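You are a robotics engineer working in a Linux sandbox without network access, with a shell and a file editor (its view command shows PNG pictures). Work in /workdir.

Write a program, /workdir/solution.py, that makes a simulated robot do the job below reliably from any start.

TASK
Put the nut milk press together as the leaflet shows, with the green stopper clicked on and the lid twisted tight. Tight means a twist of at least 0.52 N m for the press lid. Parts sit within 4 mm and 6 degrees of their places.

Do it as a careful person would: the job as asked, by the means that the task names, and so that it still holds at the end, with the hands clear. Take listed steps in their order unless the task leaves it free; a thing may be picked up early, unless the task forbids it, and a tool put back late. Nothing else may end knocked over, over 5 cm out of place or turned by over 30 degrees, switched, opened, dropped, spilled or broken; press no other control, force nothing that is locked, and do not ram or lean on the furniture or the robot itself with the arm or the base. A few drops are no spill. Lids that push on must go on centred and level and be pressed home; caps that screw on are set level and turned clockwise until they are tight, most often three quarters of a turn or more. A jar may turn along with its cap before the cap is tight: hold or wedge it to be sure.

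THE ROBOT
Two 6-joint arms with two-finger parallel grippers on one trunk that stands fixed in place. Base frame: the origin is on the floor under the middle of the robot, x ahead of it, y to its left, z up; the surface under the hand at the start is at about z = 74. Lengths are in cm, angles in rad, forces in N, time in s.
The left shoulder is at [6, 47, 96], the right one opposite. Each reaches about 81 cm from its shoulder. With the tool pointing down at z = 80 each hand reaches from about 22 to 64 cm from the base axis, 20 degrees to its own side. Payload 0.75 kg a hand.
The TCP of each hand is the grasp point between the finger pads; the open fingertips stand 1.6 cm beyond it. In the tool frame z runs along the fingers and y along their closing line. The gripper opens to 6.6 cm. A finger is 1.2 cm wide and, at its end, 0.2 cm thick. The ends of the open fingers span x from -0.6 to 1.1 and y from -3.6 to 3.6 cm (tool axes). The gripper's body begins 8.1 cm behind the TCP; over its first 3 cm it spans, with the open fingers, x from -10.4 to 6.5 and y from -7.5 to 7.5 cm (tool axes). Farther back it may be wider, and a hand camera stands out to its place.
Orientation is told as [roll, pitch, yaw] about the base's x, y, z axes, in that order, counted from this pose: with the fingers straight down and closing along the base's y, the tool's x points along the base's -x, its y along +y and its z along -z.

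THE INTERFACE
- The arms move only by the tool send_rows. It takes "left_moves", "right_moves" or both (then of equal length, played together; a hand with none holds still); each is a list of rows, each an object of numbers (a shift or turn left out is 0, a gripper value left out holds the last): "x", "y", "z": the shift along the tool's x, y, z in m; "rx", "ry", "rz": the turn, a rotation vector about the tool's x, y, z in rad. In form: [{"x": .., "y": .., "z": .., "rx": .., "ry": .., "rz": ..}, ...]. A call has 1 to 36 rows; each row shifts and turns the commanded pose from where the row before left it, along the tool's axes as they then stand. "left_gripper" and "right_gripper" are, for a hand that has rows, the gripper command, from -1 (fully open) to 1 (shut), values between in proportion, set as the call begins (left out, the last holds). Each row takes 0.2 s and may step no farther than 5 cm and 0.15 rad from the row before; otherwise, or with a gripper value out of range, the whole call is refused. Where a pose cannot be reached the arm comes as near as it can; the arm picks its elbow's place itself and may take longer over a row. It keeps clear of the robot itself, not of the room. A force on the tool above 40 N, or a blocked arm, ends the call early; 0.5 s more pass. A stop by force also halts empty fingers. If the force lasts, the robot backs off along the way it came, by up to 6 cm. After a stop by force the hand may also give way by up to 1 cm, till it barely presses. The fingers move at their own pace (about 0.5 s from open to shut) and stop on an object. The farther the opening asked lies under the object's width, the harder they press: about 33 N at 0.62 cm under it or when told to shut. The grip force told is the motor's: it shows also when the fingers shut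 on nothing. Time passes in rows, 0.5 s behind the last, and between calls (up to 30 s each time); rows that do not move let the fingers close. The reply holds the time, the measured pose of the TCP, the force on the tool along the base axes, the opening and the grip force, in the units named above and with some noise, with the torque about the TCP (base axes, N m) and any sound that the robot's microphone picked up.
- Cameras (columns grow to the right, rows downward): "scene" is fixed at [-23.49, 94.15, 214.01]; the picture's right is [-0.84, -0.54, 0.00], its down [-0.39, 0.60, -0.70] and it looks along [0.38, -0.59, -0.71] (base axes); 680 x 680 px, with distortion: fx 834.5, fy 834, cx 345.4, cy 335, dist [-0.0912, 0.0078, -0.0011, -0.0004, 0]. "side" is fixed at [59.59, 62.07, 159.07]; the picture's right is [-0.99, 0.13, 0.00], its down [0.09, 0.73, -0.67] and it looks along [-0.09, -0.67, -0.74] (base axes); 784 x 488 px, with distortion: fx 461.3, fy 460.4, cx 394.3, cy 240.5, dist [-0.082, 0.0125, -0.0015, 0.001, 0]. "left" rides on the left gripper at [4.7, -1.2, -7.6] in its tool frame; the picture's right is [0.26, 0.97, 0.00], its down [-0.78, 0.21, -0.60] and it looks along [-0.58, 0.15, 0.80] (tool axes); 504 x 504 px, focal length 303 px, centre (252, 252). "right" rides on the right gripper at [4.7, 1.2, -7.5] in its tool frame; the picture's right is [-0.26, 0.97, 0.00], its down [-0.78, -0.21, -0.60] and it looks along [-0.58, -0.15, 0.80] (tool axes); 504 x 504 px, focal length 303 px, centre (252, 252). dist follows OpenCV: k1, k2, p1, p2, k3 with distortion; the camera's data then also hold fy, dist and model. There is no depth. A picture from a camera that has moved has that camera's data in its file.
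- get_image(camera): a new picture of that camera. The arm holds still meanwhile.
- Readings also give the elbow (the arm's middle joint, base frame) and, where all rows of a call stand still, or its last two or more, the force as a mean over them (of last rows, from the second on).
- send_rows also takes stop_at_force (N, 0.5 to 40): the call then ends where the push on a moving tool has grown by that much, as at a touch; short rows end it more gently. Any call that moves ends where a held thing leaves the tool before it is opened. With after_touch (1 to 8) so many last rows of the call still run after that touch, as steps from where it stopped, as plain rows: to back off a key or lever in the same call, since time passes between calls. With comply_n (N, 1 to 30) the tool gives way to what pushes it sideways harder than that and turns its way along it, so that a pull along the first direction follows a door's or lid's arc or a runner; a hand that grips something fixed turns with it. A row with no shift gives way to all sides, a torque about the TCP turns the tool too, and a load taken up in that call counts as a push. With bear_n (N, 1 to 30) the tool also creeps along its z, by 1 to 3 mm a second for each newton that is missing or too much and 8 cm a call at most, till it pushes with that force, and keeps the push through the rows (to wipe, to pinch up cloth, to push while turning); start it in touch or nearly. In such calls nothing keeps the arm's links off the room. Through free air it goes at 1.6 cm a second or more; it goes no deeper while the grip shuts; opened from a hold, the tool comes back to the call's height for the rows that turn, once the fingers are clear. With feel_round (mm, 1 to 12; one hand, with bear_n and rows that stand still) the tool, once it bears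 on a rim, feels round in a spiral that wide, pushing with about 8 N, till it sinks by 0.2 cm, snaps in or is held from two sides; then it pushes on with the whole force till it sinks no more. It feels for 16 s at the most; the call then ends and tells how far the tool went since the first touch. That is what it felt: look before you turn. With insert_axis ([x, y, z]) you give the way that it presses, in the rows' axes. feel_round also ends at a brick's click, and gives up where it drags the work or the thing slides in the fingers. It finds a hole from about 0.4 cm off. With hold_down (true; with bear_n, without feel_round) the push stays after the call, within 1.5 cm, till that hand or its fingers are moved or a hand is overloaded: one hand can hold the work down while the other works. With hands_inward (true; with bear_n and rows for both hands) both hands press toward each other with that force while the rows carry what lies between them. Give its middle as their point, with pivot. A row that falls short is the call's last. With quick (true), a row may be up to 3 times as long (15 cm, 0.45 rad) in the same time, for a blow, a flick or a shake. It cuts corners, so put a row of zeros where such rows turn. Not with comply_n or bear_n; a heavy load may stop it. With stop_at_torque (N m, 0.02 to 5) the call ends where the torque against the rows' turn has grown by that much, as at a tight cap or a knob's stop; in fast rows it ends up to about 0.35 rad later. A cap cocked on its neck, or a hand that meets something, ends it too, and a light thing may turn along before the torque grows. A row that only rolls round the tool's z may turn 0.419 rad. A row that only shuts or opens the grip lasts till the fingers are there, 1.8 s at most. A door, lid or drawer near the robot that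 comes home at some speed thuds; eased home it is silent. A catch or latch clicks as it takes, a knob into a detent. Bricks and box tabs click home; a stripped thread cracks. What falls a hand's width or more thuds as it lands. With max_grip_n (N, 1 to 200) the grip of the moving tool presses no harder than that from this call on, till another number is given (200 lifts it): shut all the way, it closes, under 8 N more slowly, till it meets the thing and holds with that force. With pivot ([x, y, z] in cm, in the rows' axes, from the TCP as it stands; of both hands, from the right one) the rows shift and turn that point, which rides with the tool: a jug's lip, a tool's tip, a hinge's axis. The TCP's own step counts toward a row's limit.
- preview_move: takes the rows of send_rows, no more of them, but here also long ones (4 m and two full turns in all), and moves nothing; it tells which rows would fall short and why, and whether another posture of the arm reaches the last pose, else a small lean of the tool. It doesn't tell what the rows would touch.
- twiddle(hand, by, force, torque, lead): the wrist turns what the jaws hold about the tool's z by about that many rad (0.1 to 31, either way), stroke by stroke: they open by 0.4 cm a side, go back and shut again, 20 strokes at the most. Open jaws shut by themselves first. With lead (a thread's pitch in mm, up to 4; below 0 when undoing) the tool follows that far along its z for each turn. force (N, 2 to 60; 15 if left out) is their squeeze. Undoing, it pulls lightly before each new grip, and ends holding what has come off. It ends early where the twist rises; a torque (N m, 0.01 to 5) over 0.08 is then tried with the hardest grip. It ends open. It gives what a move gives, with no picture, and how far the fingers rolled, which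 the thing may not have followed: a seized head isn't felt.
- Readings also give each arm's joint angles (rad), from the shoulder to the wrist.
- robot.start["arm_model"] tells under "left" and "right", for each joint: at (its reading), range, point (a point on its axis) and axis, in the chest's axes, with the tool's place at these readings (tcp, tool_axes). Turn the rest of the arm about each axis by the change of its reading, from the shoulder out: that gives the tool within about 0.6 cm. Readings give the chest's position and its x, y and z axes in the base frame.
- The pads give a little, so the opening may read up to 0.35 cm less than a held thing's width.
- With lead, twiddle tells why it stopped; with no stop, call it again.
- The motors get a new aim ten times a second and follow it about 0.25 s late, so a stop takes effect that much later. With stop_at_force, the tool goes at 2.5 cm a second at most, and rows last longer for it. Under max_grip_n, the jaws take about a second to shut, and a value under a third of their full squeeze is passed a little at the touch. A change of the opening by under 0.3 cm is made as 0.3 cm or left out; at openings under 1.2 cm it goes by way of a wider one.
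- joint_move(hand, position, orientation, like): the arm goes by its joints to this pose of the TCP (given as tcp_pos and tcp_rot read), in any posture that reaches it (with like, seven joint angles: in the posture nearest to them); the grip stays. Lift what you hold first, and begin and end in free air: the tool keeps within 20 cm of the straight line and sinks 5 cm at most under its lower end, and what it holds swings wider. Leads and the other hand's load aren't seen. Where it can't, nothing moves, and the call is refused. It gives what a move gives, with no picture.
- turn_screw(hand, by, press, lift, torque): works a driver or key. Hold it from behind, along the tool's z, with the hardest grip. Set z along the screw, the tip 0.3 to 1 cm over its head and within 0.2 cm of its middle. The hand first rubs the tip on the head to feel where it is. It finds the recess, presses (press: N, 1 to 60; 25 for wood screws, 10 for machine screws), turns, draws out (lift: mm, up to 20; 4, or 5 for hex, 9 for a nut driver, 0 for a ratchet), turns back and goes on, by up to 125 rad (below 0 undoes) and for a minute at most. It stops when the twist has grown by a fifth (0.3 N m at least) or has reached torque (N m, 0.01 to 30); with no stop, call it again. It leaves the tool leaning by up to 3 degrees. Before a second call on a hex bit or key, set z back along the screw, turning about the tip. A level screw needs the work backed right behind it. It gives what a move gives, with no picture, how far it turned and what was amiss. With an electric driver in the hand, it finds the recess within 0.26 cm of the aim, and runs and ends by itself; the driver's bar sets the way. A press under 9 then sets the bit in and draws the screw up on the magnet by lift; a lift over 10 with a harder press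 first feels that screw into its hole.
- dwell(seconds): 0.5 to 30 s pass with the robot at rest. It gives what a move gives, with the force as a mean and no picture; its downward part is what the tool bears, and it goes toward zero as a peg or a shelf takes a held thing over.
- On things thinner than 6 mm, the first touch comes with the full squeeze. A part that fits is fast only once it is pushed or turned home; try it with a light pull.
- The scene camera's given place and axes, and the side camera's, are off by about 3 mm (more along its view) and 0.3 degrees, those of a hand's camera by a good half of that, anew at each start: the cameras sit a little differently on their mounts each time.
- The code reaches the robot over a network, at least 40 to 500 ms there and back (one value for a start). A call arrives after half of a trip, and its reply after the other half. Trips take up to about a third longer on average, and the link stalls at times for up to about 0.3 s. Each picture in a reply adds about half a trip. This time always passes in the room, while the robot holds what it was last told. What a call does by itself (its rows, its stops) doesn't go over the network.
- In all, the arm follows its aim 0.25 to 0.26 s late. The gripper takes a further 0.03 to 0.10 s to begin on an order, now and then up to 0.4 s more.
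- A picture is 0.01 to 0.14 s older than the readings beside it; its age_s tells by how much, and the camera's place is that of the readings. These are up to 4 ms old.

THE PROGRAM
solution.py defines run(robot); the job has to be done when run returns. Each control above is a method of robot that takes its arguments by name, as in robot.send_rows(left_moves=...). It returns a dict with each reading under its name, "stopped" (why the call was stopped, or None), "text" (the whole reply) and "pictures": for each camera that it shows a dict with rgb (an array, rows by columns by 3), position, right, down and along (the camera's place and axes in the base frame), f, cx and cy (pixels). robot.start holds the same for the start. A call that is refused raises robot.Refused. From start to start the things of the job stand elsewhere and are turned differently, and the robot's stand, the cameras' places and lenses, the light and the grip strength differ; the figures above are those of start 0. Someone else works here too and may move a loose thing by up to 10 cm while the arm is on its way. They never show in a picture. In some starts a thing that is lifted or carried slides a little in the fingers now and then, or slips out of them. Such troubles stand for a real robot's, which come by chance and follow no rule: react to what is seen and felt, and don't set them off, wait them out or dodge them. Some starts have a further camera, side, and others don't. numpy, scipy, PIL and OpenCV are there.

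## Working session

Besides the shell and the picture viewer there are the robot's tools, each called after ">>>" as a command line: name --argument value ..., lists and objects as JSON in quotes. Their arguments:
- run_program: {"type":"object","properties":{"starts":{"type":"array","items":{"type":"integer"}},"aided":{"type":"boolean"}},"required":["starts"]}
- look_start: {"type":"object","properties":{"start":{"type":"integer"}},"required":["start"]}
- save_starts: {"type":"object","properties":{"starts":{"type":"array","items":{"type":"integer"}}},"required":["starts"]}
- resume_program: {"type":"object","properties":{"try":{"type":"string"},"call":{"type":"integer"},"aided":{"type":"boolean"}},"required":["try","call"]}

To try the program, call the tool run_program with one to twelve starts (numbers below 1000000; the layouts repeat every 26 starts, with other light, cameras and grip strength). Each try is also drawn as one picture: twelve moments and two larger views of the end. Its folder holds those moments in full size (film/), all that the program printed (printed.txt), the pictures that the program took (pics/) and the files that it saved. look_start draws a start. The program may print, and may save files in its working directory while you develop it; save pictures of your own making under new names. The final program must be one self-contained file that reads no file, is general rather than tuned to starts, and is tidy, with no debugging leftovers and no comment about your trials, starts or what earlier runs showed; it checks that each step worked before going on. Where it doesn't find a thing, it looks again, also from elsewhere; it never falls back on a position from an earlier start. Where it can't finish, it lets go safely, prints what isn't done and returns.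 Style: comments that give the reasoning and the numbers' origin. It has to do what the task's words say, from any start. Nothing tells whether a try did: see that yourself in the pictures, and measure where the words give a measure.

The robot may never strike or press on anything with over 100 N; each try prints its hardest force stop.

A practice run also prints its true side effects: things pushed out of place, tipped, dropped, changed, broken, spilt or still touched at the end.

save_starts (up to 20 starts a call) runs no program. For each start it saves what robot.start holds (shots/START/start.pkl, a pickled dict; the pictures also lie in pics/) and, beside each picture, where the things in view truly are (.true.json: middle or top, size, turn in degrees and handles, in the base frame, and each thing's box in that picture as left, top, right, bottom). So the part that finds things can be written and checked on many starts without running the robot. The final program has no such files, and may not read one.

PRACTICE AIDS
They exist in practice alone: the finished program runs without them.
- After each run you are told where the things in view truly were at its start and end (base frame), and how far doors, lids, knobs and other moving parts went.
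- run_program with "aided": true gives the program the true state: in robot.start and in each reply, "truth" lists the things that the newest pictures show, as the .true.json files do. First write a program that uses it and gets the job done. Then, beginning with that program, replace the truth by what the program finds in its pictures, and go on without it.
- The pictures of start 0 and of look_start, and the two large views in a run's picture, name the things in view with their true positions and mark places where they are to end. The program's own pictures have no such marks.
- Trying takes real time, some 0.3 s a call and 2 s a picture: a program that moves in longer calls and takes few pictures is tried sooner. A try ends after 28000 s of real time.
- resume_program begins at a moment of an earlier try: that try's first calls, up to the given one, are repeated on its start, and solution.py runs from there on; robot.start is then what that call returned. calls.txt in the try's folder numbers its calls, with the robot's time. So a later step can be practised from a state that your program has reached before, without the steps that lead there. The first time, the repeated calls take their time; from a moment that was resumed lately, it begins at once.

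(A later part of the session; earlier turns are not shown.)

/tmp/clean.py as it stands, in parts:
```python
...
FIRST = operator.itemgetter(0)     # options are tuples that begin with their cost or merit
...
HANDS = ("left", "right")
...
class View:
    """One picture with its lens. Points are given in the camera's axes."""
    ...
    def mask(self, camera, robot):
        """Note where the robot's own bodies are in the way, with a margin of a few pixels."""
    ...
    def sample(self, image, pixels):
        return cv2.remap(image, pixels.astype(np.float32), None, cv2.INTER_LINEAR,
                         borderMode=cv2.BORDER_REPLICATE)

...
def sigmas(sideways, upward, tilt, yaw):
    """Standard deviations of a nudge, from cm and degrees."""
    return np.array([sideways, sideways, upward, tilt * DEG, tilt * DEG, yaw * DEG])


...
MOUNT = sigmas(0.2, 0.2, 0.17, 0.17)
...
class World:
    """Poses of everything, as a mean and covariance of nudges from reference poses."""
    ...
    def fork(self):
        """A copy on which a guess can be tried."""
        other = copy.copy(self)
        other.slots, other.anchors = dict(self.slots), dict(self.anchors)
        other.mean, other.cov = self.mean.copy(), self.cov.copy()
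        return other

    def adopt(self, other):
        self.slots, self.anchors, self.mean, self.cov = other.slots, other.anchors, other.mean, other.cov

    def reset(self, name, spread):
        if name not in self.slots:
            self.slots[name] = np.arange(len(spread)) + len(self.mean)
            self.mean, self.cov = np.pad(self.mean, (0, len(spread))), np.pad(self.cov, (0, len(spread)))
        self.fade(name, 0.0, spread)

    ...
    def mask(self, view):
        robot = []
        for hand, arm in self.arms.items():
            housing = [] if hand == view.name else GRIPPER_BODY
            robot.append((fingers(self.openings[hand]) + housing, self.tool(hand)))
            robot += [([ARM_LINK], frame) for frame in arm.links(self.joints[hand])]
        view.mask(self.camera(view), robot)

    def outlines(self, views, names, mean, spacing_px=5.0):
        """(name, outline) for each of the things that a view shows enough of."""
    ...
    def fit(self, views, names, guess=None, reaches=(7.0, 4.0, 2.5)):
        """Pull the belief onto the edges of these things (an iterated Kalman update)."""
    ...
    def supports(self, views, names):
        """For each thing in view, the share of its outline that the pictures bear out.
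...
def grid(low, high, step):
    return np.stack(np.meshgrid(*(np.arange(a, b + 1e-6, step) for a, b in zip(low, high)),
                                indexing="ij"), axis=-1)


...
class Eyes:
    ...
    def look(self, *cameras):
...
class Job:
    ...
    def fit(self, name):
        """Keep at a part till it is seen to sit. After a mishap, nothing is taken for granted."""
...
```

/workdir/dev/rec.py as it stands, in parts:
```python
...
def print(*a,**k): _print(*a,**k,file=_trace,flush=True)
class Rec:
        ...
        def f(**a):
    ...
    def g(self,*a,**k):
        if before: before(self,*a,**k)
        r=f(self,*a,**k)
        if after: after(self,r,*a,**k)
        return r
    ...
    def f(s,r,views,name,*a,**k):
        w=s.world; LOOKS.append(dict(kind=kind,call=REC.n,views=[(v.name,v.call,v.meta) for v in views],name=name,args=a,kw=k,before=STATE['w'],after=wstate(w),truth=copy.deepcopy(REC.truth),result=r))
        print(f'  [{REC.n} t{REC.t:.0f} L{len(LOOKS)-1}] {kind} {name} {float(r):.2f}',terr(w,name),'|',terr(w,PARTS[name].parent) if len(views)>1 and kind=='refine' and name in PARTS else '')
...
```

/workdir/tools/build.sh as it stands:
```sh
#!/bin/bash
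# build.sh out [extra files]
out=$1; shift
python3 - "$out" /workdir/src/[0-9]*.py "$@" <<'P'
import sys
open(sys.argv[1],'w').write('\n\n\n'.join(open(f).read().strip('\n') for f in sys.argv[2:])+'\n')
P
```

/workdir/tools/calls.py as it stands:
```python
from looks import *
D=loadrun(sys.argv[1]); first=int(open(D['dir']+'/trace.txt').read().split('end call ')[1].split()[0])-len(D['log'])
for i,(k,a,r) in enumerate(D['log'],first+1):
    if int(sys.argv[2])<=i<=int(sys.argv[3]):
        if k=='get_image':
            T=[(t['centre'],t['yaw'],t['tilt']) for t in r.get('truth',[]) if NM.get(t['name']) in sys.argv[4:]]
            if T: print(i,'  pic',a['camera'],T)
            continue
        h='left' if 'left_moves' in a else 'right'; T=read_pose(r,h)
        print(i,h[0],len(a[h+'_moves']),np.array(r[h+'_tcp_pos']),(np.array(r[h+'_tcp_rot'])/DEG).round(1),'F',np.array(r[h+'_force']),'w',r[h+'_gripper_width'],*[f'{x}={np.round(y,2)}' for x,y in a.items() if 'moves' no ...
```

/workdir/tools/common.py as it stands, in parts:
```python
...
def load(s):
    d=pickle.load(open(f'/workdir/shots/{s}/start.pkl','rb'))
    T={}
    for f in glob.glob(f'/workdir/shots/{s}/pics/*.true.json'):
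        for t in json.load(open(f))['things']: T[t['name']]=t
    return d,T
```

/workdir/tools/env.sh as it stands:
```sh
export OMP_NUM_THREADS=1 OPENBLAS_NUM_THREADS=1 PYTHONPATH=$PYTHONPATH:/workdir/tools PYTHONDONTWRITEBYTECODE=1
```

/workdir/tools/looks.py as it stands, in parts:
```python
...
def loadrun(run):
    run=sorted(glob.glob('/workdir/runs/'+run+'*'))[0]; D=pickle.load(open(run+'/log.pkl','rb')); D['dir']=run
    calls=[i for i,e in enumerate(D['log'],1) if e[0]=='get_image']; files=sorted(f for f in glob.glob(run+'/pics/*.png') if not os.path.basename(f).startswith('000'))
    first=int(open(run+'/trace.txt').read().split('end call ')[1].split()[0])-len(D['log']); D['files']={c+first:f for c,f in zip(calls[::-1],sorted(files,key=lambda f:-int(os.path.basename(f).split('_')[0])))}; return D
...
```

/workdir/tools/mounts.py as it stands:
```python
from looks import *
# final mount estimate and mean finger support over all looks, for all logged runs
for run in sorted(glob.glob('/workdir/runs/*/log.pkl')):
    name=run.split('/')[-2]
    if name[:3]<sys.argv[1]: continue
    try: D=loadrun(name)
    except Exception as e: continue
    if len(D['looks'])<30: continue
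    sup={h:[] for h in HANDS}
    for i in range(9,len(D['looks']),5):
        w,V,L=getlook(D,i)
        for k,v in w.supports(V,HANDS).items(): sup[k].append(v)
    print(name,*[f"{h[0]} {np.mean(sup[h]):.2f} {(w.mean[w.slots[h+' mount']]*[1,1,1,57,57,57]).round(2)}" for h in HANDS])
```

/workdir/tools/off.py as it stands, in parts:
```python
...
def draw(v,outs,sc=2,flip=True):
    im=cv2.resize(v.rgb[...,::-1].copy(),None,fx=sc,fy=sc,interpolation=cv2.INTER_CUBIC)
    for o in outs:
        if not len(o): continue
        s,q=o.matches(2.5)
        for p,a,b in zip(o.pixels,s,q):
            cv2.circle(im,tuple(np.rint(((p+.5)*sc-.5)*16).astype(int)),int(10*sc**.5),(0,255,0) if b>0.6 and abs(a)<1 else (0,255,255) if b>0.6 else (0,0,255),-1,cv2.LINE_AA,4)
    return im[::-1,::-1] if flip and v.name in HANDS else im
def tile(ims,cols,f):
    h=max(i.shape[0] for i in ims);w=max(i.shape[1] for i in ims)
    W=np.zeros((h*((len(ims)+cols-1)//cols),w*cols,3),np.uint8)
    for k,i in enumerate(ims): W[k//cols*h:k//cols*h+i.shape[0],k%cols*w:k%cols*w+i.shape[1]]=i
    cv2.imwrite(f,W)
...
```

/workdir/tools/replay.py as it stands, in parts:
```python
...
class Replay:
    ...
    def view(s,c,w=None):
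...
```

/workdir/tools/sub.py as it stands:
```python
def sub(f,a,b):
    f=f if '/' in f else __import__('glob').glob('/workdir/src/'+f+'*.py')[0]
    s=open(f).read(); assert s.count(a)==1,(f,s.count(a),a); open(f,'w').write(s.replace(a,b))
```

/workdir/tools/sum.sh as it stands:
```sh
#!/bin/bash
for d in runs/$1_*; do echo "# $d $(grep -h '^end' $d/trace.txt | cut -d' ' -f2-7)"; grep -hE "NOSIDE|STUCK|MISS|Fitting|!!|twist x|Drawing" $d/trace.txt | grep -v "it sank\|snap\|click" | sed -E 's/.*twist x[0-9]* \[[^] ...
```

```bash
cd /workdir && . tools/env.sh && cat > tools/mount1.py <<'E'
from looks import *
def pic(f):
    m=json.load(open(f[:-4]+'.json')); return dict(m,rgb=cv2.imread(f)[...,::-1])
def contrast(o):
    a,b=(o.view.sample(o.view.tones,(o.pixels+k*o.normals)[None])[0,:,0] for k in (-2,2))
    return np.mean((b-a)*np.sign(o.looks[...,0].sum(axis=1)))
S0=loadrun('029_start266')['start']
seen=set(); ims=[]
for run in sorted(glob.glob('/workdir/runs/02[4-9]*')):
    k=run.split('_start')[1]
    if k in seen: continue
    seen.add(k); line=k
    for h in HANDS:
        fs=sorted(glob.glob(run+f'/pics/*_{h}.png'))[:4]; w=World(S0); V=[View(h,pic(f)) for f in fs]
        for v in V: w.mask(v)
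        line+=f' | {h[0]}'
        for v in V:
            res=[]; t=time.time()
            for s in grid((-.35,)*3,(.35,)*3,.35).reshape(-1,3):
                a=w.fork(); g=a.mean.copy(); g[a.slots[h+' mount'][:3]]=s; a.fit([v],[],g,reaches=(9.,5.,3.))
                o=[o for n,o in a.outlines([v],[h],a.mean)]
                res.append((contrast(o[0]),a.mean[a.slots[h+' mount']][:3],o))
            res.sort(key=FIRST); b=res[-1]; far=[r[0] for r in res if norm(r[1]-b[1])>.2]
            if v is V[0]: ref=b[1]
            line+=f' {b[0]:.2f}/{max(far+[0]):.2f}'+('' if norm(b[1]-ref)<.15 else '!')
            if k=='266' and h=='left' and len(ims)<3: ims.append(draw(v,b[2],.8))
        line+=f' {ref.round(1)}'
    print(line,flush=True)
tile(ims,3,'/tmp/o.png')
E
cd tools; timeout 560 python3 mount1.py
```

```text
112 | l 0.82/0.39 0.94/0.62 0.83/0.67 0.82/0.68 [0.1 0.1 0. ] | r 0.65/0.41 0.66/0.50 0.69/0.50 0.71/0.54 [ 0.2  0.2 -0.1]
63 | l 0.72/0.67 0.87/0.68 0.82/0.66 0.82/0.68 [-0.1  0.  -0.2] | r 0.61/0.47 0.90/0.61 0.73/0.57 0.81/0.60 [ 0.1  0.  -0.1]
113 | l 0.72/0.60 0.90/0.72 0.87/0.67 0.84/0.71 [-0.1  0.1 -0.3] | r 0.61/0.43 0.77/0.48 0.60/0.48 0.75/0.53 [-0.1 -0.   0.7]
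130 | l 0.75/0.59 0.96/0.65 0.85/0.69 0.85/0.69 [ 0.1 -0.  -0.4] | r 0.67/0.50 0.76/0.50 0.71/0.52 0.82/0.55 [ 0.1 -0.1 -0. ]
132 | l 0.52/0.47 0.88/0.58 0.76/0.59 0.78/0.65 [-0.2  0.1  0.1] | r 0.68/0.46 0.77/0.67 0.66/0.55 0.82/0.58 [-0.1  0.2  0.3]
135 | l 0.73/0.57 0.90/0.74 0.92/0.72 0.88/0.65 [-0.1  0.1 -0.2] | r 0.65/0.44 0.89/0.66 0.73/0.54 0.72/0.47 [-0.4 -0.1  0.4]
137 | l 0.66/0.52 0.92/0.59 0.77/0.60 0.82/0.74 [-0.2  0.1  0. ] | r 0.65/0.45 0.73/0.54 0.79/0.59 0.74/0.55 [-0.  -0.3  0. ]
261 | l 0.84/0.56 0.84/0.61 1.00/0.71 0.79/0.52 [0.1 0.1 0.1] | r 0.66/0.45 0.94/0.68 0.72/0.58 0.73/0.52 [ 0.1  0.  -0. ]
263 | l 0.75/0.52 0.79/0.63 0.84/0.66 0.79/0.63 [-0.1 -0.1 -0.2] | r 0.69/0.45 0.91/0.67 0.72/0.53 0.74/0.50 [-0.1 -0.1  0.3]
264 | l 0.84/0.54 0.81/0.56 0.86/0.64 0.83/0.66 [-0.1 -0.1 -0.2] | r 0.72/0.54 0.86/0.62 0.63/0.53 0.68/0.42 [-0.1 -0.   0.1]
266 | l 0.55/0.55 0.82/0.66 0.74/0.67 0.71/0.70 [-0.   0.1 -0.2] | r 0.65/0.48 0.78/0.58 0.71/0.54 0.72/0.47 [ 0.4  0.1 -0.2]
270 | l 0.68/0.42 0.79/0.62 0.73/0.50 0.75/0.48 [-0.3  0.1  0.2] | r 0.55/0.43 0.88/0.64 0.60/0.41 0.56/0.45 [-0.  -0.1  0.2]
272 | l 0.62/0.40 0.83/0.68 0.91/0.70 0.88/0.69 [ 0.1 -0.1 -0. ] | r 0.75/0.55 0.84/0.60 0.60/0.42 0.77/0.58 [-0.   0.1  0.3]
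273 | l 0.65/0.58 0.95/0.67 0.90/0.71 0.79/0.67 [-0.   0.2 -0.1] | r 0.70/0.41 0.82/0.49 0.65/0.54 0.69/0.44 [ 0.3  0.  -0. ]
274 | l 0.70/0.59 0.91/0.73 0.87/0.67 0.82/0.64 [-0.2  0.2 -0.1] | r 0.65/0.45 0.95/0.62 0.72/0.54 0.71/0.41 [-0.1 -0.   0.4]
```

View /tmp/o.png

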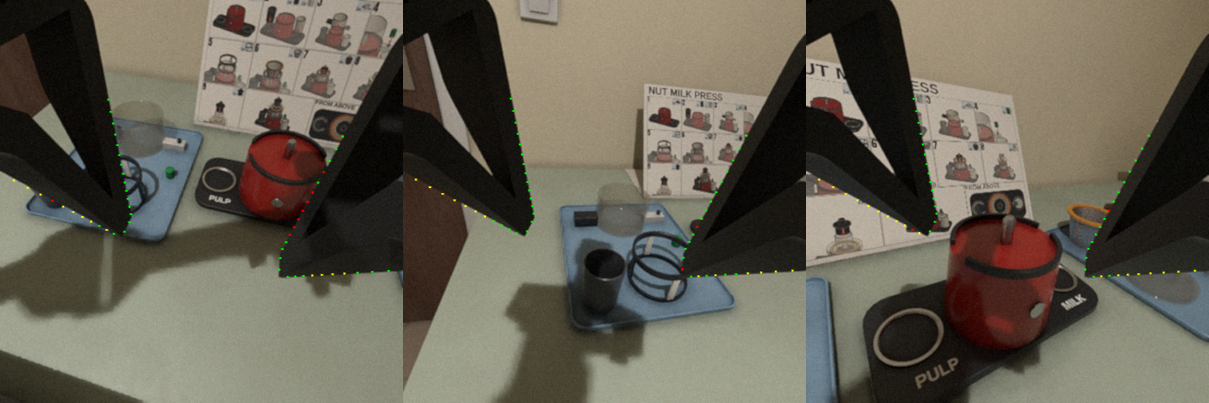

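```bash
cd /workdir && . tools/env.sh && grep -c find_fingers src/*.py | grep -v ':0'; cd tools && python3 - <<'E'
from sub import sub
sub('30','''    def sensitivity(self):''','''    def contrast(self):
        """The mean step in brightness across the edges, counted the way that it is predicted."""
        first, second = (self.view.sample(self.view.tones, (self.pixels + k * self.normals)[None])[0, :, 0]
                         for k in (-2, 2))
        return np.mean((second - first) * np.sign(self.looks[..., 0].sum(axis=1)))

    def sensitivity(self):''')
sub('40','MOUNT = sigmas(0.2, 0.2, 0.17, 0.17)','MOUNT = sigmas(0.2, 0.3, 0.2, 0.2)')
sub('50','''def base_guesses(world, view):''','''def find_fingers(world, view):
    """The fingers in a hand's own picture show how its camera sits on its mount.

    Creases run close beside a finger's edges and match nearly as well. So the fit
    is begun from all round, and the starkest step from finger to ground wins.
    """
    def contrast(belief):
        return sum(outline.contrast() for _, outline in belief.outlines([view], [view.name], belief.mean))

    mount = view.name + " mount"
    fits = [(contrast(world) + 0.08, world)]     # what is known stays unless it is clearly worse
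    for shift in itertools.product((-0.35, 0, 0.35), (-0.35, 0, 0.35), (-0.6, -0.2, 0.2, 0.6)):
        trial = world.fork()
        trial.reset(mount, MOUNT)
        guess = trial.mean.copy()
        guess[trial.slots[mount][:3]] = shift
        trial.fit([view], [], guess, reaches=(9.0, 5.0, 3.0))
        fits.append((contrast(trial), trial))
    world.adopt(max(fits, key=FIRST)[1])
    world.mask(view)


def base_guesses(world, view):''')
sub('80','''            views, trial = self.eyes.look(hand), world.fork()
            align_view''','''            views = self.eyes.look(hand)
            find_fingers(world, views[0])
            trial = world.fork()
            align_view''')
sub('80','''        # The fingers in the hands' own pictures show how those cameras sit.
        world.fit(self.eyes.look(*HANDS), [], reaches=(22.0, 12.0, 6.0, 3.0))
''','''        for view in self.eyes.look(*HANDS):
            find_fingers(world, view)
''')
E
cat > mount2.py <<'E'
from looks import *
def pic(f):
    m=json.load(open(f[:-4]+'.json')); return dict(m,rgb=cv2.imread(f)[...,::-1])
S0=loadrun('029_start266')['start']; seen=set()
for run in sorted(glob.glob('/workdir/runs/02[1-9]*'))[::-1]:
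    k=run.split('_start')[1]
    if k in seen or len(glob.glob(run+'/pics/*.png'))<100: continue
    seen.add(k); line=k
    for h in HANDS:
        fs=sorted(glob.glob(run+f'/pics/*_{h}.png'))[:4]; w=World(S0); V=[View(h,pic(f)) for f in fs]; ms=[]
        for v in V:
            a=w.fork(); a.mask(v); find_fingers(a,v); a.fit([v],[]); ms.append(a.mean[a.slots[h+' mount']][:3])
        line+=f' {h[0]} {norm(ms-np.median(ms,axis=0),axis=1).max():.2f}'
    print(line,end='; ',flush=True)
E
timeout 500 python3 mount2.py; echo; python3 calls.py 029_start270 259 290 auger | grep -v " l "; SC=0.8 python3 looks.py 029_start270 53 56 57
```

```text
270 l 0.01 r 0.02; 266 l 0.86 r 0.01; 274 l 0.01 r 0.02; 273 l 0.01 r 0.02; 272 l 0.01 r 0.02; 264 l 0.01 r 0.02; 263 l 0.03 r 0.02; 261 l 0.02 r 0.02; 137 l 0.02 r 0.02; 135 l 0.02 r 0.02; 132 l 0.02 r 0.02; 130 l 0.02 r 0.02; 113 l 0.01 r 0.03; 112 l 0.03 r 0.03; 63 l 0.02 r 0.01; 9 l 0.01 r 0.02; 15 l 0.02 r 0.01; 14 l 0.01 r 0.02; 13 l 0.02 r 0.01; 12 l 0.01 r 0.02; 10 l 0.01 r 0.02; 1 l 0.01 r 0.02; 
259   pic right [([61.6, -38.3, 78.1], -95.0, 0)]
260 r 4 [ 61.26 -38.21  83.96] [ -3.  -44.9  49.7] F [ 0.6 -0.5  1.3] w 3.1
261 r 6 [ 60.9  -38.44  81.66] [ -2.5 -44.1  48.9] F [ 1.1 -0.6  2.8] w 3.1
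262 r 10 [ 60.95 -38.38  81.49] [ -1.9 -44.   48.6] F [-2.6 -0.6  1.4] w 3.1
263 r 10 [ 61.32 -38.17  82.03] [ -3.  -44.6  49.7] F [-0.3 -0.1  0.9] w 3.1
264 r 1 [ 61.33 -38.14  82.02] [ -3.  -44.8  49.7] F [-1.1  0.3  0.7] w 0.0 right_gripper=1.0
269 r 2 [ 61.34 -38.08  82.02] [ -2.9 -45.   49.7] F [-1.6 -0.5 -0.7] w 0.0
270 r 1 [ 61.31 -38.11  81.98] [ -3.  -44.8  49.9] F [-1.8 -0.4  0.4] w 1.2 right_gripper=0.64
271 r 5 [ 61.44 -38.    86.2 ] [ -3.  -45.3  50.2] F [ 0.7  0.2 -2.4] w 1.2
272 r 1 [ 61.43 -38.04  86.29] [ -2.9 -45.2  49.9] F [ 1.5  0.7 -2.7] w 6.58 right_gripper=-1.0
274 r 19 [ 41.39 -39.02  91.72] [ -2.1 -29.6  12.6] F [ 3.2 -0.4 -0.1] w 6.58
275   pic right [([57.2, -32.7, 78.1], -95.0, 0)]
276   pic scene [([57.2, -32.7, 78.1], -95.0, 0)]
277   pic side [([57.2, -32.7, 78.1], -95.0, 0)]
278   pic scene [([57.2, -32.7, 78.1], -95.0, 0)]
279   pic side [([57.2, -32.7, 78.1], -95.0, 0)]
280 r 17 [ 50.08 -30.45  88.11] [ -2.4 -45.1 -11.3] F [-2.6 -1.2  1.2] w 6.58
281   pic right [([57.2, -32.7, 78.1], -95.0, 0)]
282 r 1 [ 50.15 -30.42  88.14] [ -2.4 -45.3 -11.4] F [-3.  -1.8  0.9] w 3.17 right_gripper=0.05
283 r 3 [ 56.88 -32.3   85.59] [ -2.8 -45.6 -10.7] F [-1.4 -1.   1.2] w 3.17
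284   pic right [([57.2, -32.7, 78.1], -95.0, 0)]
285 r 4 [ 56.92 -32.19  84.07] [ -2.1 -45.4 -11.3] F [-1.3 -0.3  1.5] w 3.17
286 r 6 [ 56.86 -32.29  81.86] [ -3.1 -45.2 -10.4] F [0.  0.3 1. ] w 3.17
287 r 1 [ 56.89 -32.28  81.91] [ -3.  -45.3 -10.5] F [-0.6 -0.4  5. ] w 1.49 right_gripper=1.0
288 r 3 [ 56.87 -32.37  84.66] [ -3.5 -45.1 -10.3] F [ 0.6 -0.5 -4.5] w 1.49
289   pic right [([57.2, -32.8, 80.9], -96.0, 1)]
290 r 24 [ 55.19   2.62 100.3 ] [ -2.9 -44.   53.5] F [ 7.3  7.1 -0.1] w 1.49
```

View /tmp/o.png

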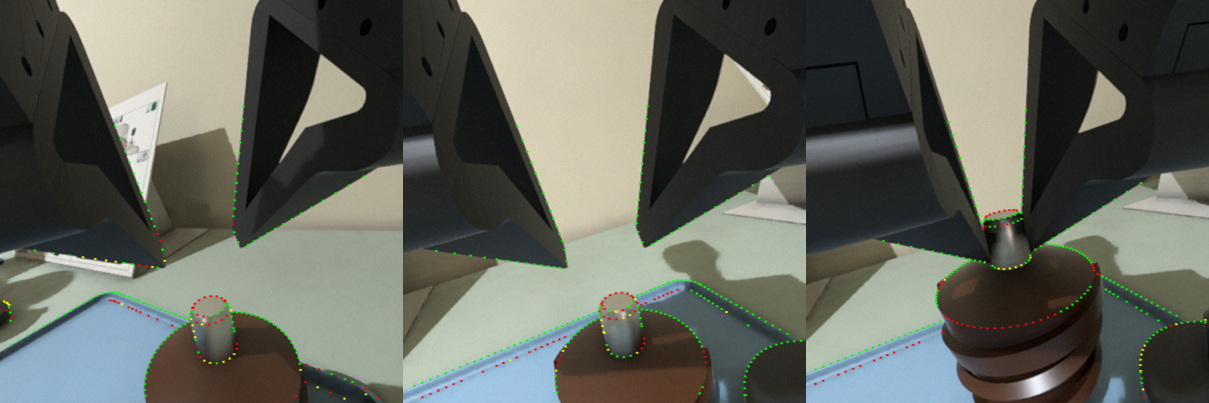

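```bash
cd /workdir && . tools/env.sh && cd tools && cat > mount3.py <<'E'
from looks import *
def pic(f):
    m=json.load(open(f[:-4]+'.json')); return dict(m,rgb=cv2.imread(f)[...,::-1])
def con(o,d):
    a,b=(o.view.sample(o.view.tones,(o.pixels+k*o.normals)[None])[0,:,0] for k in (-d,d))
    return np.mean((b-a)*np.sign(o.looks[...,0].sum(axis=1)))
S0=loadrun('029_start266')['start']; h='left'
fs=sorted(glob.glob(f'/workdir/runs/029_start266/pics/*_{h}.png'))[:4]; w=World(S0); V=[View(h,pic(f)) for f in fs]
for sg in (sigmas(.2,.3,.2,.2),sigmas(.2,.3,.3,.35)):
  for v in V:
    w.mask(v); res=[]
    for s in itertools.product((-0.35, 0, 0.35), (-0.35, 0, 0.35), (-0.6, -0.2, 0.2, 0.6)):
        a=w.fork(); a.reset(h+' mount',sg); g=a.mean.copy(); g[a.slots[h+' mount'][:3]]=s; a.fit([v],[],g,reaches=(9.,5.,3.))
        o=[o for n,o in a.outlines([v],[h],a.mean)][0]
        res.append((con(o,2),con(o,3),a.supports([v],[h])[h],len(o),a.mean[a.slots[h+' mount']]*[1,1,1,57,57,57]))
    res.sort(key=FIRST); b=res[-1]; c=[r for r in res if norm(r[4][:3]-b[4][:3])>.25][-1]
    print(np.array(b[:4]),b[4],'|',np.array(c[:4]),c[4])
E
python3 mount3.py
```

```text
[ 0.57  0.66  0.74 48.  ] [-0.24  0.39  0.64 -0.02 -0.01  0.14] | [ 0.56  0.63  0.72 51.  ] [-0.02  0.07 -0.17  0.08 -0.04 -0.15]
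[ 0.85  0.94  0.91 51.  ] [-0.03  0.06 -0.09  0.07 -0.03 -0.21] | [ 0.71  0.83  0.78 48.  ] [-0.25  0.4   0.65 -0.01 -0.03  0.18]
[ 0.75  0.88  0.81 51.  ] [-0.02  0.05 -0.13  0.09 -0.04 -0.24] | [ 0.68  0.78  0.82 48.  ] [-0.25  0.39  0.65  0.03 -0.04  0.13]
[ 0.78  0.87  0.75 51.  ] [-0.04  0.08 -0.05  0.06 -0.02 -0.17] | [ 0.7   0.8   0.84 48.  ] [-0.25  0.39  0.65  0.03 -0.03  0.14]
[ 0.59  0.66  0.75 51.  ] [-0.02  0.04 -0.14  0.09 -0.08 -0.37] | [ 0.58  0.66  0.76 48.  ] [-0.24  0.4   0.64 -0.   -0.06  0.26]
[ 0.87  0.95  0.92 51.  ] [-0.03  0.04 -0.11  0.08 -0.05 -0.4 ] | [ 0.74  0.84  0.86 48.  ] [-0.24  0.42  0.66  0.04 -0.06  0.33]
[ 0.81  0.9   0.92 51.  ] [-0.03  0.02 -0.12  0.07 -0.04 -0.47] | [ 0.7   0.79  0.82 48.  ] [-0.24  0.41  0.65  0.09 -0.08  0.25]
[ 0.8   0.88  0.91 51.  ] [-0.03  0.03 -0.1   0.06 -0.06 -0.45] | [ 0.73  0.81  0.84 48.  ] [-0.24  0.41  0.65  0.1  -0.08  0.27]
```

```bash
cd /workdir && . tools/env.sh && cd tools && python3 - <<'E'
from sub import sub
sub('40','MOUNT = sigmas(0.2, 0.3, 0.2, 0.2)','MOUNT = sigmas(0.2, 0.3, 0.25, 0.25)')
sub('50','''    is begun from all round, and the starkest step from finger to ground wins.
    """
    def contrast(belief):
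        return sum(outline.contrast() for _, outline in belief.outlines([view], [view.name], belief.mean))

    mount = view.name + " mount"
    fits = [(contrast(world) + 0.08, world)]''','''    is begun from all round, and the starkest step from finger to ground wins;
    between two that are alike, the smaller error of the mount.
    """
    def merit(belief):
        contrast = sum(outline.contrast() for _, outline in belief.outlines([view], [view.name], belief.mean))
        return contrast - 0.005 * norm(belief.mean[belief.slots[mount]] / MOUNT) ** 2

    mount = view.name + " mount"
    fits = [(merit(world) + 0.08, world)]''')
sub('50','fits.append((contrast(trial), trial))','fits.append((merit(trial), trial))')
E
timeout 500 python3 mount2.py; cd ..; echo '{"noside":1}' > dev/cfg.json; tools/build.sh solution.py dev/rec.py
```

```text
270 l 0.01 r 0.02; 266 l 0.04 r 0.01; 274 l 0.01 r 0.03; 273 l 0.01 r 0.02; 272 l 0.01 r 0.02; 264 l 0.01 r 0.03; 263 l 0.04 r 0.02; 261 l 0.02 r 0.02; 137 l 0.02 r 0.02; 135 l 0.02 r 0.03; 132 l 0.02 r 0.02; 130 l 0.02 r 0.02; 113 l 0.02 r 0.03; 112 l 0.03 r 0.03; 63 l 0.02 r 0.01; 9 l 0.01 r 0.02; 15 l 0.02 r 0.02; 14 l 0.01 r 0.02; 13 l 0.02 r 0.01; 12 l 0.01 r 0.02; 10 l 0.01 r 0.02; 1 l 0.01 r 0.02; 
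```

>>> run_program --starts '[266,112,263,301,313]' --aided true

```text
start 266: the program ran to its end; ended at 804 s after 464 calls; force stops 0; side effects: none; picture: runs/030_start266/film.png
truly, at the start (base frame, cm): milk cup middle [44.1, -49.0, 78.2], turned -85.0 degrees; pulp cup middle [43.8, 30.9, 78.2], turned -89.0 degrees; press bowl middle [63.0, 22.8, 77.9], turned -89.0 degrees; wiper cage middle [47.1, 20.5, 77.4], turned -89.0 degrees; cone strainer middle [61.8, -32.9, 77.6], turned -85.0 degrees; auger middle [64.0, -46.3, 78.1], turned -85.0 degrees; pusher middle [54.0, -47.2, 77.7], turned -85.0 degrees; spout stopper middle [54.7, 13.1, 75.5], turned -89.0 degrees; press lid middle [48.4, -35.1, 77.8], turned -85.0 degrees; milk press motor base middle [55.5, -7.0, 80.6], turned -90.0 degrees; milk press fittings tray middle [53.8, -39.6, 74.5], turned -85.0 degrees; milk press parts tray middle [54.5, 22.6, 74.5], turned -89.0 degrees
truly, at the end (base frame, cm): milk cup middle [55.7, -17.3, 79.2], turned -22.0 degrees; pulp cup middle [55.4, 3.3, 79.2], turned -73.0 degrees; press bowl middle [55.5, -7.1, 87.5], turned -91.0 degrees; wiper cage middle [55.6, -7.0, 87.5], turned -89.0 degrees; cone strainer middle [55.6, -7.1, 87.7], turned -11.0 degrees; auger middle [55.5, -7.0, 88.6], turned -30.0 degrees; pusher middle [55.5, -7.0, 96.2], turned 5.0 degrees; spout stopper middle [55.4, -16.0, 86.9], turned -136.0 degrees; press lid middle [55.5, -7.1, 93.3], turned -126.0 degrees; milk press fittings tray middle [53.8, -39.6, 74.5], turned -85.0 degrees; milk press parts tray middle [54.5, 22.7, 74.5], turned -89.0 degrees; brown gift box lid flap middle [31.5, -68.9, 74.1], turned to 0.0 degrees (shut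 90.0, open 0.0); milk press motor base middle [55.5, -7.0, 80.6], turned -90.0 degrees
truly, parts that move: brown gift box lid flap turns from 90 (shut) to 0 (open) degrees: 0 at the start, 0 to 0 on the way, 0 at the end; brown gift box right lid wing turns from 90 (shut) to 0 (open) degrees: 0 at the start, 0 to 0 on the way, 0 at the end; brown gift box lid turns from 90 (shut) to 0 (open) degrees: 0 at the start, 0 to 0 on the way, 0 at the end; brown gift box left lid wing turns from 90 (shut) to 0 (open) degrees: 0 at the start, 0 to 0 on the way, 0 at the end
done 9

start 112: the program ran to its end; ended at 870 s after 450 calls; force stops 0; side effects: none; picture: runs/030_start112/film.png
truly, at the start (base frame, cm): milk cup middle [43.3, -45.4, 78.2], turned -92.0 degrees; pulp cup middle [42.8, 31.3, 78.2], turned -87.0 degrees; press bowl middle [62.2, 23.7, 77.9], turned -87.0 degrees; wiper cage middle [46.3, 21.0, 77.4], turned -87.0 degrees; cone strainer middle [62.8, -31.6, 77.6], turned -92.0 degrees; auger middle [63.3, -45.1, 78.1], turned -92.0 degrees; pusher middle [53.4, -44.8, 77.7], turned -92.0 degrees; spout stopper middle [54.1, 13.8, 75.5], turned -87.0 degrees; press lid middle [49.3, -32.1, 77.8], turned -92.0 degrees; milk press fittings tray middle [54.1, -37.3, 74.5], turned -92.0 degrees
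truly, at the end (base frame, cm): milk cup middle [55.7, -17.3, 79.2], turned -32.0 degrees; pulp cup middle [55.3, 3.5, 79.2], turned -73.0 degrees; press bowl middle [55.5, -7.0, 87.5], turned -91.0 degrees; wiper cage middle [55.6, -6.9, 87.5], turned -91.0 degrees; cone strainer middle [55.6, -7.0, 87.7], turned -47.0 degrees; auger middle [55.5, -7.0, 88.6], turned -30.0 degrees; pusher middle [55.6, -7.1, 96.2], turned -2.0 degrees; spout stopper middle [55.4, -15.9, 86.9], turned -135.0 degrees; press lid middle [55.5, -7.0, 93.3], turned -149.0 degrees; milk press fittings tray middle [54.1, -37.3, 74.5], turned -92.0 degrees; milk press parts tray middle [53.7, 23.3, 74.5], turned -88.0 degrees; brown gift box lid flap middle [31.5, -68.9, 74.1], turned to 0.0 degrees (shut 90.0, open 0.0); milk press motor base middle [55.5, -7.0, 80.6], turned -90.0 degrees
truly, parts that move: brown gift box lid flap turns from 90 (shut) to 0 (open) degrees: 0 at the start, 0 to 0 on the way, 0 at the end; brown gift box lid turns from 90 (shut) to 0 (open) degrees: 0 at the start, 0 to 0 on the way, 0 at the end; brown gift box right lid wing turns from 90 (shut) to 0 (open) degrees: 0 at the start, 0 to 0 on the way, 0 at the end; brown gift box left lid wing turns from 90 (shut) to 0 (open) degrees: 0 at the start, 0 to 0 on the way, 0 at the end
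done 9

start 263: the program ran to its end; ended at 912 s after 543 calls; force stops 0; side effects: none; picture: runs/030_start263/film.png
truly, at the start (base frame, cm): milk cup middle [44.1, -33.1, 78.2], turned -85.0 degrees; pulp cup middle [42.7, 46.3, 78.2], turned -85.0 degrees; press bowl middle [62.4, 39.6, 77.9], turned -85.0 degrees; wiper cage middle [46.6, 36.1, 77.4], turned -85.0 degrees; cone strainer middle [61.8, -17.0, 77.6], turned -85.0 degrees; auger middle [63.9, -30.4, 78.1], turned -85.0 degrees; pusher middle [54.0, -31.3, 77.7], turned -85.0 degrees; spout stopper middle [54.8, 29.3, 75.5], turned -85.0 degrees; press lid middle [48.4, -19.2, 77.8], turned -85.0 degrees; milk press fittings tray middle [53.8, -23.7, 74.5], turned -85.0 degrees; milk press motor base middle [55.5, 8.0, 80.6], turned -90.0 degrees; brown gift box lid flap middle [31.5, -53.9, 74.1], turned to 0.0 degrees (shut 90.0, open 0.0)
truly, at the end (base frame, cm): milk cup middle [55.6, -2.3, 79.2], turned -31.0 degrees; pulp cup middle [55.5, 18.3, 79.2], turned -145.0 degrees; press bowl middle [55.5, 7.9, 87.5], turned -91.0 degrees; wiper cage middle [55.4, 7.9, 87.5], turned -92.0 degrees; cone strainer middle [55.5, 7.9, 87.7], turned -72.0 degrees; auger middle [55.5, 8.0, 88.6], turned 31.0 degrees; pusher middle [55.6, 7.9, 96.2], turned 5.0 degrees; spout stopper middle [55.3, -1.0, 86.9], turned -171.0 degrees; press lid middle [55.5, 7.9, 93.3], turned -147.0 degrees; brown gift box lid flap middle [31.5, -53.9, 74.1], turned to 0.0 degrees (shut 90.0, open 0.0); milk press parts tray middle [53.9, 38.8, 74.5], turned -85.0 degrees; brown gift box lid middle [31.5, -63.5, 74.1], turned to 0.0 degrees (shut 90.0, open 0.0); brown gift box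 left lid wing middle [21.5, -63.2, 74.1], turned to 0.0 degrees (shut 90.0, open 0.0); milk press fittings tray middle [53.8, -23.7, 74.5], turned -85.0 degrees; brown gift box right lid wing middle [41.5, -63.2, 74.1], turned to 0.0 degrees (shut 90.0, open 0.0); milk press motor base middle [55.5, 8.0, 80.6], turned -90.0 degrees
truly, parts that move: brown gift box lid flap turns from 90 (shut) to 0 (open) degrees: 0 at the start, 0 to 0 on the way, 0 at the end; brown gift box lid turns from 90 (shut) to 0 (open) degrees: 0 at the start, 0 to 0 on the way, 0 at the end; brown gift box left lid wing turns from 90 (shut) to 0 (open) degrees: 0 at the start, 0 to 0 on the way, 0 at the end; brown gift box right lid wing turns from 90 (shut) to 0 (open) degrees: 0 at the start, 0 to 0 on the way, 0 at the end
done 9

start 301: the program ran to its end; ended at 814 s after 475 calls; force stops 0; side effects: none; picture: runs/030_start301/film.png
truly, at the start (base frame, cm): milk cup middle [41.1, -40.3, 78.2], turned -85.0 degrees; pulp cup middle [43.6, 40.9, 78.2], turned -87.0 degrees; press bowl middle [63.0, 33.3, 77.9], turned -87.0 degrees; wiper cage middle [47.1, 30.5, 77.4], turned -87.0 degrees; cone strainer middle [58.8, -24.2, 77.6], turned -85.0 degrees; auger middle [61.0, -37.6, 78.1], turned -85.0 degrees; pusher middle [51.0, -38.4, 77.7], turned -85.0 degrees; spout stopper middle [54.9, 23.4, 75.5], turned -87.0 degrees; press lid middle [45.5, -26.4, 77.8], turned -85.0 degrees; milk press motor base middle [55.5, 3.0, 80.6], turned -90.0 degrees; milk press fittings tray middle [50.9, -30.9, 74.5], turned -85.0 degrees; milk press parts tray middle [54.5, 32.9, 74.5], turned -87.0 degrees
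truly, at the end (base frame, cm): milk cup middle [55.4, -7.2, 79.2], turned -89.0 degrees; pulp cup middle [55.5, 13.5, 79.2], turned -117.0 degrees; press bowl middle [55.5, 3.0, 87.5], turned -91.0 degrees; wiper cage middle [55.6, 3.0, 87.5], turned -93.0 degrees; cone strainer middle [55.5, 3.1, 87.7], turned -28.0 degrees; auger middle [55.6, 3.0, 88.6], turned -90.0 degrees; pusher middle [55.5, 3.1, 96.2], turned 9.0 degrees; spout stopper middle [55.3, -5.9, 86.9], turned -143.0 degrees; press lid middle [55.5, 3.0, 93.3], turned -126.0 degrees; milk press fittings tray middle [50.9, -30.9, 74.5], turned -85.0 degrees; brown gift box lid flap middle [31.5, -58.9, 74.1], turned to 0.0 degrees (shut 90.0, open 0.0); milk press parts tray middle [54.5, 32.9, 74.5], turned -87.0 degrees; brown gift box lid middle [31.5, -68.5, 74.1], turned to 0.0 degrees (shut 90.0, open 0.0); brown gift box left lid wing middle [21.5, -68.2, 74.1], turned to 0.0 degrees (shut 90.0, open 0.0); brown gift box right lid wing middle [41.5, -68.2, 74.1], turned to 0.0 degrees (shut 90.0, open 0.0)
truly, parts that move: brown gift box lid flap turns from 90 (shut) to 0 (open) degrees: 0 at the start, 0 to 0 on the way, 0 at the end; brown gift box lid turns from 90 (shut) to 0 (open) degrees: 0 at the start, 0 to 0 on the way, 0 at the end; brown gift box left lid wing turns from 90 (shut) to 0 (open) degrees: 0 at the start, 0 to 0 on the way, 0 at the end; brown gift box right lid wing turns from 90 (shut) to 0 (open) degrees: 0 at the start, 0 to 0 on the way, 0 at the end
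done 9

start 313: the program ran to its end; ended at 881 s after 479 calls; force stops 0; side effects: none; picture: runs/030_start313/film.png
truly, at the start (base frame, cm): milk cup middle [43.0, -28.3, 78.2], turned -93.0 degrees; pulp cup middle [44.9, 52.0, 78.2], turned -90.0 degrees; press bowl middle [63.9, 43.6, 77.9], turned -90.0 degrees; wiper cage middle [47.9, 41.5, 77.4], turned -90.0 degrees; cone strainer middle [62.8, -14.9, 77.6], turned -93.0 degrees; auger middle [63.1, -28.4, 78.1], turned -93.0 degrees; pusher middle [53.1, -27.9, 77.7], turned -93.0 degrees; spout stopper middle [55.4, 34.1, 75.5], turned -90.0 degrees; press lid middle [49.3, -15.2, 77.8], turned -93.0 degrees; milk press motor base middle [55.5, 13.0, 80.6], turned -90.0 degrees; milk press fittings tray middle [54.0, -20.4, 74.5], turned -93.0 degrees
truly, at the end (base frame, cm): milk cup middle [55.6, 2.7, 79.2], turned -33.0 degrees; pulp cup middle [55.5, 23.5, 79.2], turned -150.0 degrees; press bowl middle [55.5, 13.0, 87.5], turned -91.0 degrees; wiper cage middle [55.5, 13.1, 87.5], turned -91.0 degrees; cone strainer middle [55.6, 13.1, 87.7], turned -79.0 degrees; auger middle [55.5, 13.0, 88.6], turned -31.0 degrees; pusher middle [55.4, 13.1, 96.2], turned -3.0 degrees; spout stopper middle [55.3, 4.1, 86.9], turned -179.0 degrees; press lid middle [55.5, 13.0, 93.3], turned -133.0 degrees; brown gift box lid flap middle [31.5, -48.9, 74.1], turned to 0.0 degrees (shut 90.0, open 0.0); brown gift box lid middle [31.5, -58.5, 74.1], turned to 0.0 degrees (shut 90.0, open 0.0); brown gift box left lid wing middle [21.5, -58.2, 74.1], turned to 0.0 degrees (shut 90.0, open 0.0); brown gift box right lid wing middle [41.5, -58.2, 74.1], turned to 0.0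 degrees (shut 90.0, open 0.0); milk press parts tray middle [55.4, 43.6, 74.5], turned -90.0 degrees; milk press fittings tray middle [54.0, -20.4, 74.5], turned -93.0 degrees; milk press motor base middle [55.5, 13.0, 80.6], turned -90.0 degrees
truly, parts that move: brown gift box lid flap turns from 90 (shut) to 0 (open) degrees: 0 at the start, 0 to 0 on the way, 0 at the end; brown gift box lid turns from 90 (shut) to 0 (open) degrees: 0 at the start, 0 to 0 on the way, 0 at the end; brown gift box left lid wing turns from 90 (shut) to 0 (open) degrees: 0 at the start, 0 to 0 on the way, 0 at the end; brown gift box right lid wing turns from 90 (shut) to 0 (open) degrees: 0 at the start, 0 to 0 on the way, 0 at the end; brown gift box back wall turns from 90 (shut) to 0 (open) degrees: -0 at the start, -0 to -0 on the way, -0 at the end; brown gift box left back ear turns from 90 (shut) to 0 (open) degrees: 0 at the start, 0 to 0 on the way, 0 at the end
done 9
```

```bash
cd /workdir && . tools/env.sh && tools/sum.sh 030; cd tools; timeout 500 python3 mounts.py 030 2>&1 | sed 's/_start/ /' | cut -c1-110; grep -B7 -A6 "Fitting" ../runs/030_start263/trace.txt | cut -c1-150 | head -34
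```

```text
# runs/030_start112 call 450 t 870 cpu 155
NOSIDE  !! call 77 ['stopped in row 4 (left hand): the held thing left the tool'] Fitting the bowl: (stopped in row 4 (left hand): the held thing left the tool T0.83 T0.83 

# runs/030_start263 call 543 t 912 cpu 178
 !! call 162 ['the right went: [-0.31, -0.05, -0.01]'] Fitting the cage: the cage does not sit as it should.  !! call 371 ['stopped in row 12 (right hand): the held thing left the tool'] Fitting the lid: (stopped in row 12 (right hand): the held thing left the tool T0.51 T0.5 T0.61 T0.61 T0.53 T0.44 T0.83 T1.06 

# runs/030_start266 call 464 t 804 cpu 138
NOSIDE Fitting the bowl: the bowl does not sit as it should. T0.93 T0.92 

# runs/030_start301 call 475 t 814 cpu 145
 [103] MISS left [ 0.07 -0.06 1.91]  !! call 160 ['the right went: [-0.44, -0.17, -0.02]']  !! call 251 ['stopped in row 3 (right hand): the held thing left the tool'] Fitting the auger: (stopped in row 3 (right hand): the held thing left the tool T0.37 T0.69 T1.15 

# runs/030_start313 call 479 t 881 cpu 158
NOSIDE  !! call 143 ['the right went: [-0.3, -0.26, -0.01]']  !! call 306 ['stopped in row 1 (right hand): the held thing left the tool'] Fitting the lid: (stopped in row 1 (right hand): the held thing left the tool T0.45 T0.61 T0.79 T0.99 

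030 112 l 0.88 [ 0.1  -0.09  0.08  0.04  0.19 -0.15] r 0.87 [ 0.23  0.21 -0.14  0.15  0.13  0.05]
030 263 l 0.82 [-0.12 -0.15 -0.19 -0.08 -0.05 -0.2 ] r 0.86 [-0.04 -0.12  0.28  0.19 -0.1  -0.01]
030 266 l 0.76 [-0.03 -0.   -0.09  0.02 -0.12 -0.69] r 0.87 [ 0.37  0.08 -0.21 -0.18  0.16 -0.18]
030 301 l 0.89 [ 0.15  0.24 -0.13 -0.24 -0.07 -0.23] r 0.87 [-0.03 -0.01  0.03  0.1  -0.23  0.2 ]
030 313 l 0.87 [ 0.27 -0.03 -0.14  0.08  0.24 -0.12] r 0.87 [0.16 0.   0.18 0.19 0.15 0.11]
    [200] settle x2 [-0.05 -0.02  0.09]
    [201] lower [ 0.04 -0.06  0.26] [5.0, -3.4, 2.9] h 6.18
    [202] lower [ 0.06 -0.07  0.52] [3.6, -1.8, 4.9] h 6.15
    [203] lower [ 0.17 -0.06  0.9 ] [-3.5, 2.0, 8.4] h 5.64
    [204] lower [ 0.11 -0.12  0.72] [-1.5, 1.7, 8.8] h 5.16
  [210 t364 L45] refine cage 0.50 cage: err [ 0.06 -0.08  0.01] tilt 20.0/20 yaw -87.8/-89.0 | bowl: err [ 0.04 -0.09  0.05] tilt 0.0/0 yaw -90.1/-90.
  SEAT cage True [ 0.44 -0.3   5.27] true [55.2, 8.2, 92.6]
Fitting the cage: the cage does not sit as it should.
  [222 t379 L46] refine cage 0.57 cage: err [ 0.1  -0.07 -0.02] tilt 19.9/20 yaw -87.9/-89.0 | bowl: err [ 0.06 -0.08  0.04] tilt 0.0/0 yaw -90.2/-90.
  SEAT cage True [ 0.45 -0.31  5.25] true [55.2, 8.2, 92.6]
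 plan cage: left cost 1.6 lean 25 last True
  [226 t386 L47] refine cage 0.76 cage: err [ 0.1  -0.11 -0.01] tilt 20.0/20 yaw -88.0/-89.0 | 
  [230 t392 L48] refine cage 0.80 cage: err [ 0.1  -0.09 -0.01] tilt 20.0/20 yaw -87.6/-89.0 | 
    [232] settle x2 [-0.06  0.02 -0.06]
--
  [361 t594 L73] refine lid 0.81 lid: err [ 0.   -0.18  0.01] tilt 0.0/0 | 
  [364 t597 L74] refine lid 0.68 lid: err [-0.02 -0.18  0.02] tilt 0.0/0 | 
    [365] settle x1 [-0.01  0.   -0.08]
    [366] settle x1 [-0.   -0.01  0.05]
    [367] grip right 5.83 F 31.6
  [369 t605 L75] refine lid 0.67 lid: err [ 0.01 -0.22  0.06] tilt 0.5/0 | 
   !! call 371 ['stopped in row 12 (right hand): the held thing left the tool']
Fitting the lid: the right arm's move ended early (stopped in row 12 (right hand): the held thing left the tool; the commanded pose is now the measure
  [384] align left [0.68 0.68 0.83 0.76 0.69 0.88 0.83 0.29 0.83 0.76 0.19]
  [384 t627 L76] search lid 1.00 lid: err [ 0.11 -0.06  0.  ] tilt 0.0/0 | 
 plan lid: left cost 1.8 lean 30 last True
  [388 t654 L77] refine lid 0.55 lid: err [ 0.16 -0.08  0.01] tilt 0.0/0 | 
  [391 t656 L78] refine lid 0.56 lid: err [ 0.14 -0.06  0.  ] tilt 0.0/0 | 
    [392] settle x1 [ 0.08  0.12 -0.1 ]
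```

```bash
cd /workdir && awk '/^== bowl/,/^Fitting/' runs/030_start266/trace.txt | cut -c1-165 | tail -15; echo; awk '/^== cage/,/^Fitting/' runs/030_start263/trace.txt | cut -c1-165 | sed -n 7,11p; echo; grep -B5 -A3 MISS runs/030_start301/trace.txt | cut -c1-150
```

```text
    [95] settle x1 [ 0.05  0.12 -0.01]
    [96] settle x1 [0.04 0.05 0.03]
    [97] grip right 0.26 F 32.8
  [99 t185 L27] refine bowl 0.59 bowl: err [-0.06 -0.17  0.  ] tilt 1.1/1 yaw -89.9/-89.0 | 
  [103 t194 L28] refine bowl 0.53 bowl: err [-0.14 -0.57  0.13] tilt 0.6/1 yaw -91.5/-91.0 | base: err [ 0.02 -0.48 -0.01] tilt 0.0/0
    [104] settle x1 [-0.07  0.1   0.17]
  [106 t197 L29] refine bowl 0.57 bowl: err [-0.08 -0.52  0.03] tilt 0.5/0 yaw -90.2/-90.0 | base: err [ 0.02 -0.48 -0.01] tilt 0.0/0
    [108] settle x2 [ 0.03 -0.    0.06]
    [109] lower [-0.02  0.07  0.18] [-0.1, -0.2, 2.8] h 2.76
    [110] lower [-0.06  0.02 -0.09] [1.1, 0.7, -1.3] h 1.29
    [111] lower [-0.15  0.16  0.57] [-3.5, -1.7, 11.4] h 0.54
    [112] lower [-0.16  0.19  0.82] [-6.0, -5.3, 12.5] h 0.49
  [118 t214 L30] refine bowl 0.57 bowl: err [-0.07 -0.49  0.03] tilt 4.2/4 yaw -92.7/-92.0 | base: err [ 0.01 -0.5  -0.02] tilt 0.0/0
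  SEAT bowl True [-0.    0.09  0.42] true [55.4, -7.1, 87.9]
Fitting the bowl: the bowl does not sit as it should.

    [188] grip left 0.32 F 30.7
  [190 t336 L42] refine cage 0.77 cage: err [ 0.07 -0.16 -0.02] tilt 1.1/1 yaw -84.5/-85.0 | 
  [195 t347 L43] refine cage 0.71 cage: err [ 0.09 -0.09  0.03] tilt 1.4/1 yaw -90.1/-90.0 | bowl: err [ 0.09 -0.11  0.04] tilt 0.0/0 yaw -90.2/-90.0
    [196] settle x1 [0.08 0.08 0.24]
  [198 t350 L44] refine cage 0.74 cage: err [ 0.06 -0.16  0.1 ] tilt 0.2/0 yaw -90.0/-90.0 | bowl: err [ 0.1  -0.11  0.04] tilt 0.0/0 yaw -90.1/-90.0

  [94 t169 L26] refine bowl 0.62 bowl: err [-0.15  0.19  0.07] tilt 0.2/0 yaw -90.5/-90.0 | base: err [-0.21  0.13  0.01] tilt 0.0/0
    [98] settle x4 [ 0.04  0.04 -0.05]
    [99] lower [0.07 0.03 0.17] [0.8, -0.4, -0.7] h 2.75
    [100] lower [ 0.09 -0.1   0.53] [-0.4, -0.5, -0.6] h 1.94
    [101] lower [ 0.12 -0.13  0.68] [0.4, -0.9, -0.6] h 1.78
    [103] MISS left [ 0.07 -0.06  1.91]
  [107 t190 L27] refine bowl 0.60 bowl: err [-0.19  0.19  0.04] tilt 0.0/0 yaw -89.6/-89.0 | base: err [-0.21  0.14  0.01] tilt 0.0/0
  SEAT bowl True [ 0.02 -0.05 -0.  ] true [55.5, 2.9, 87.5]
== stopper call 107 t 190 cpu 56
```

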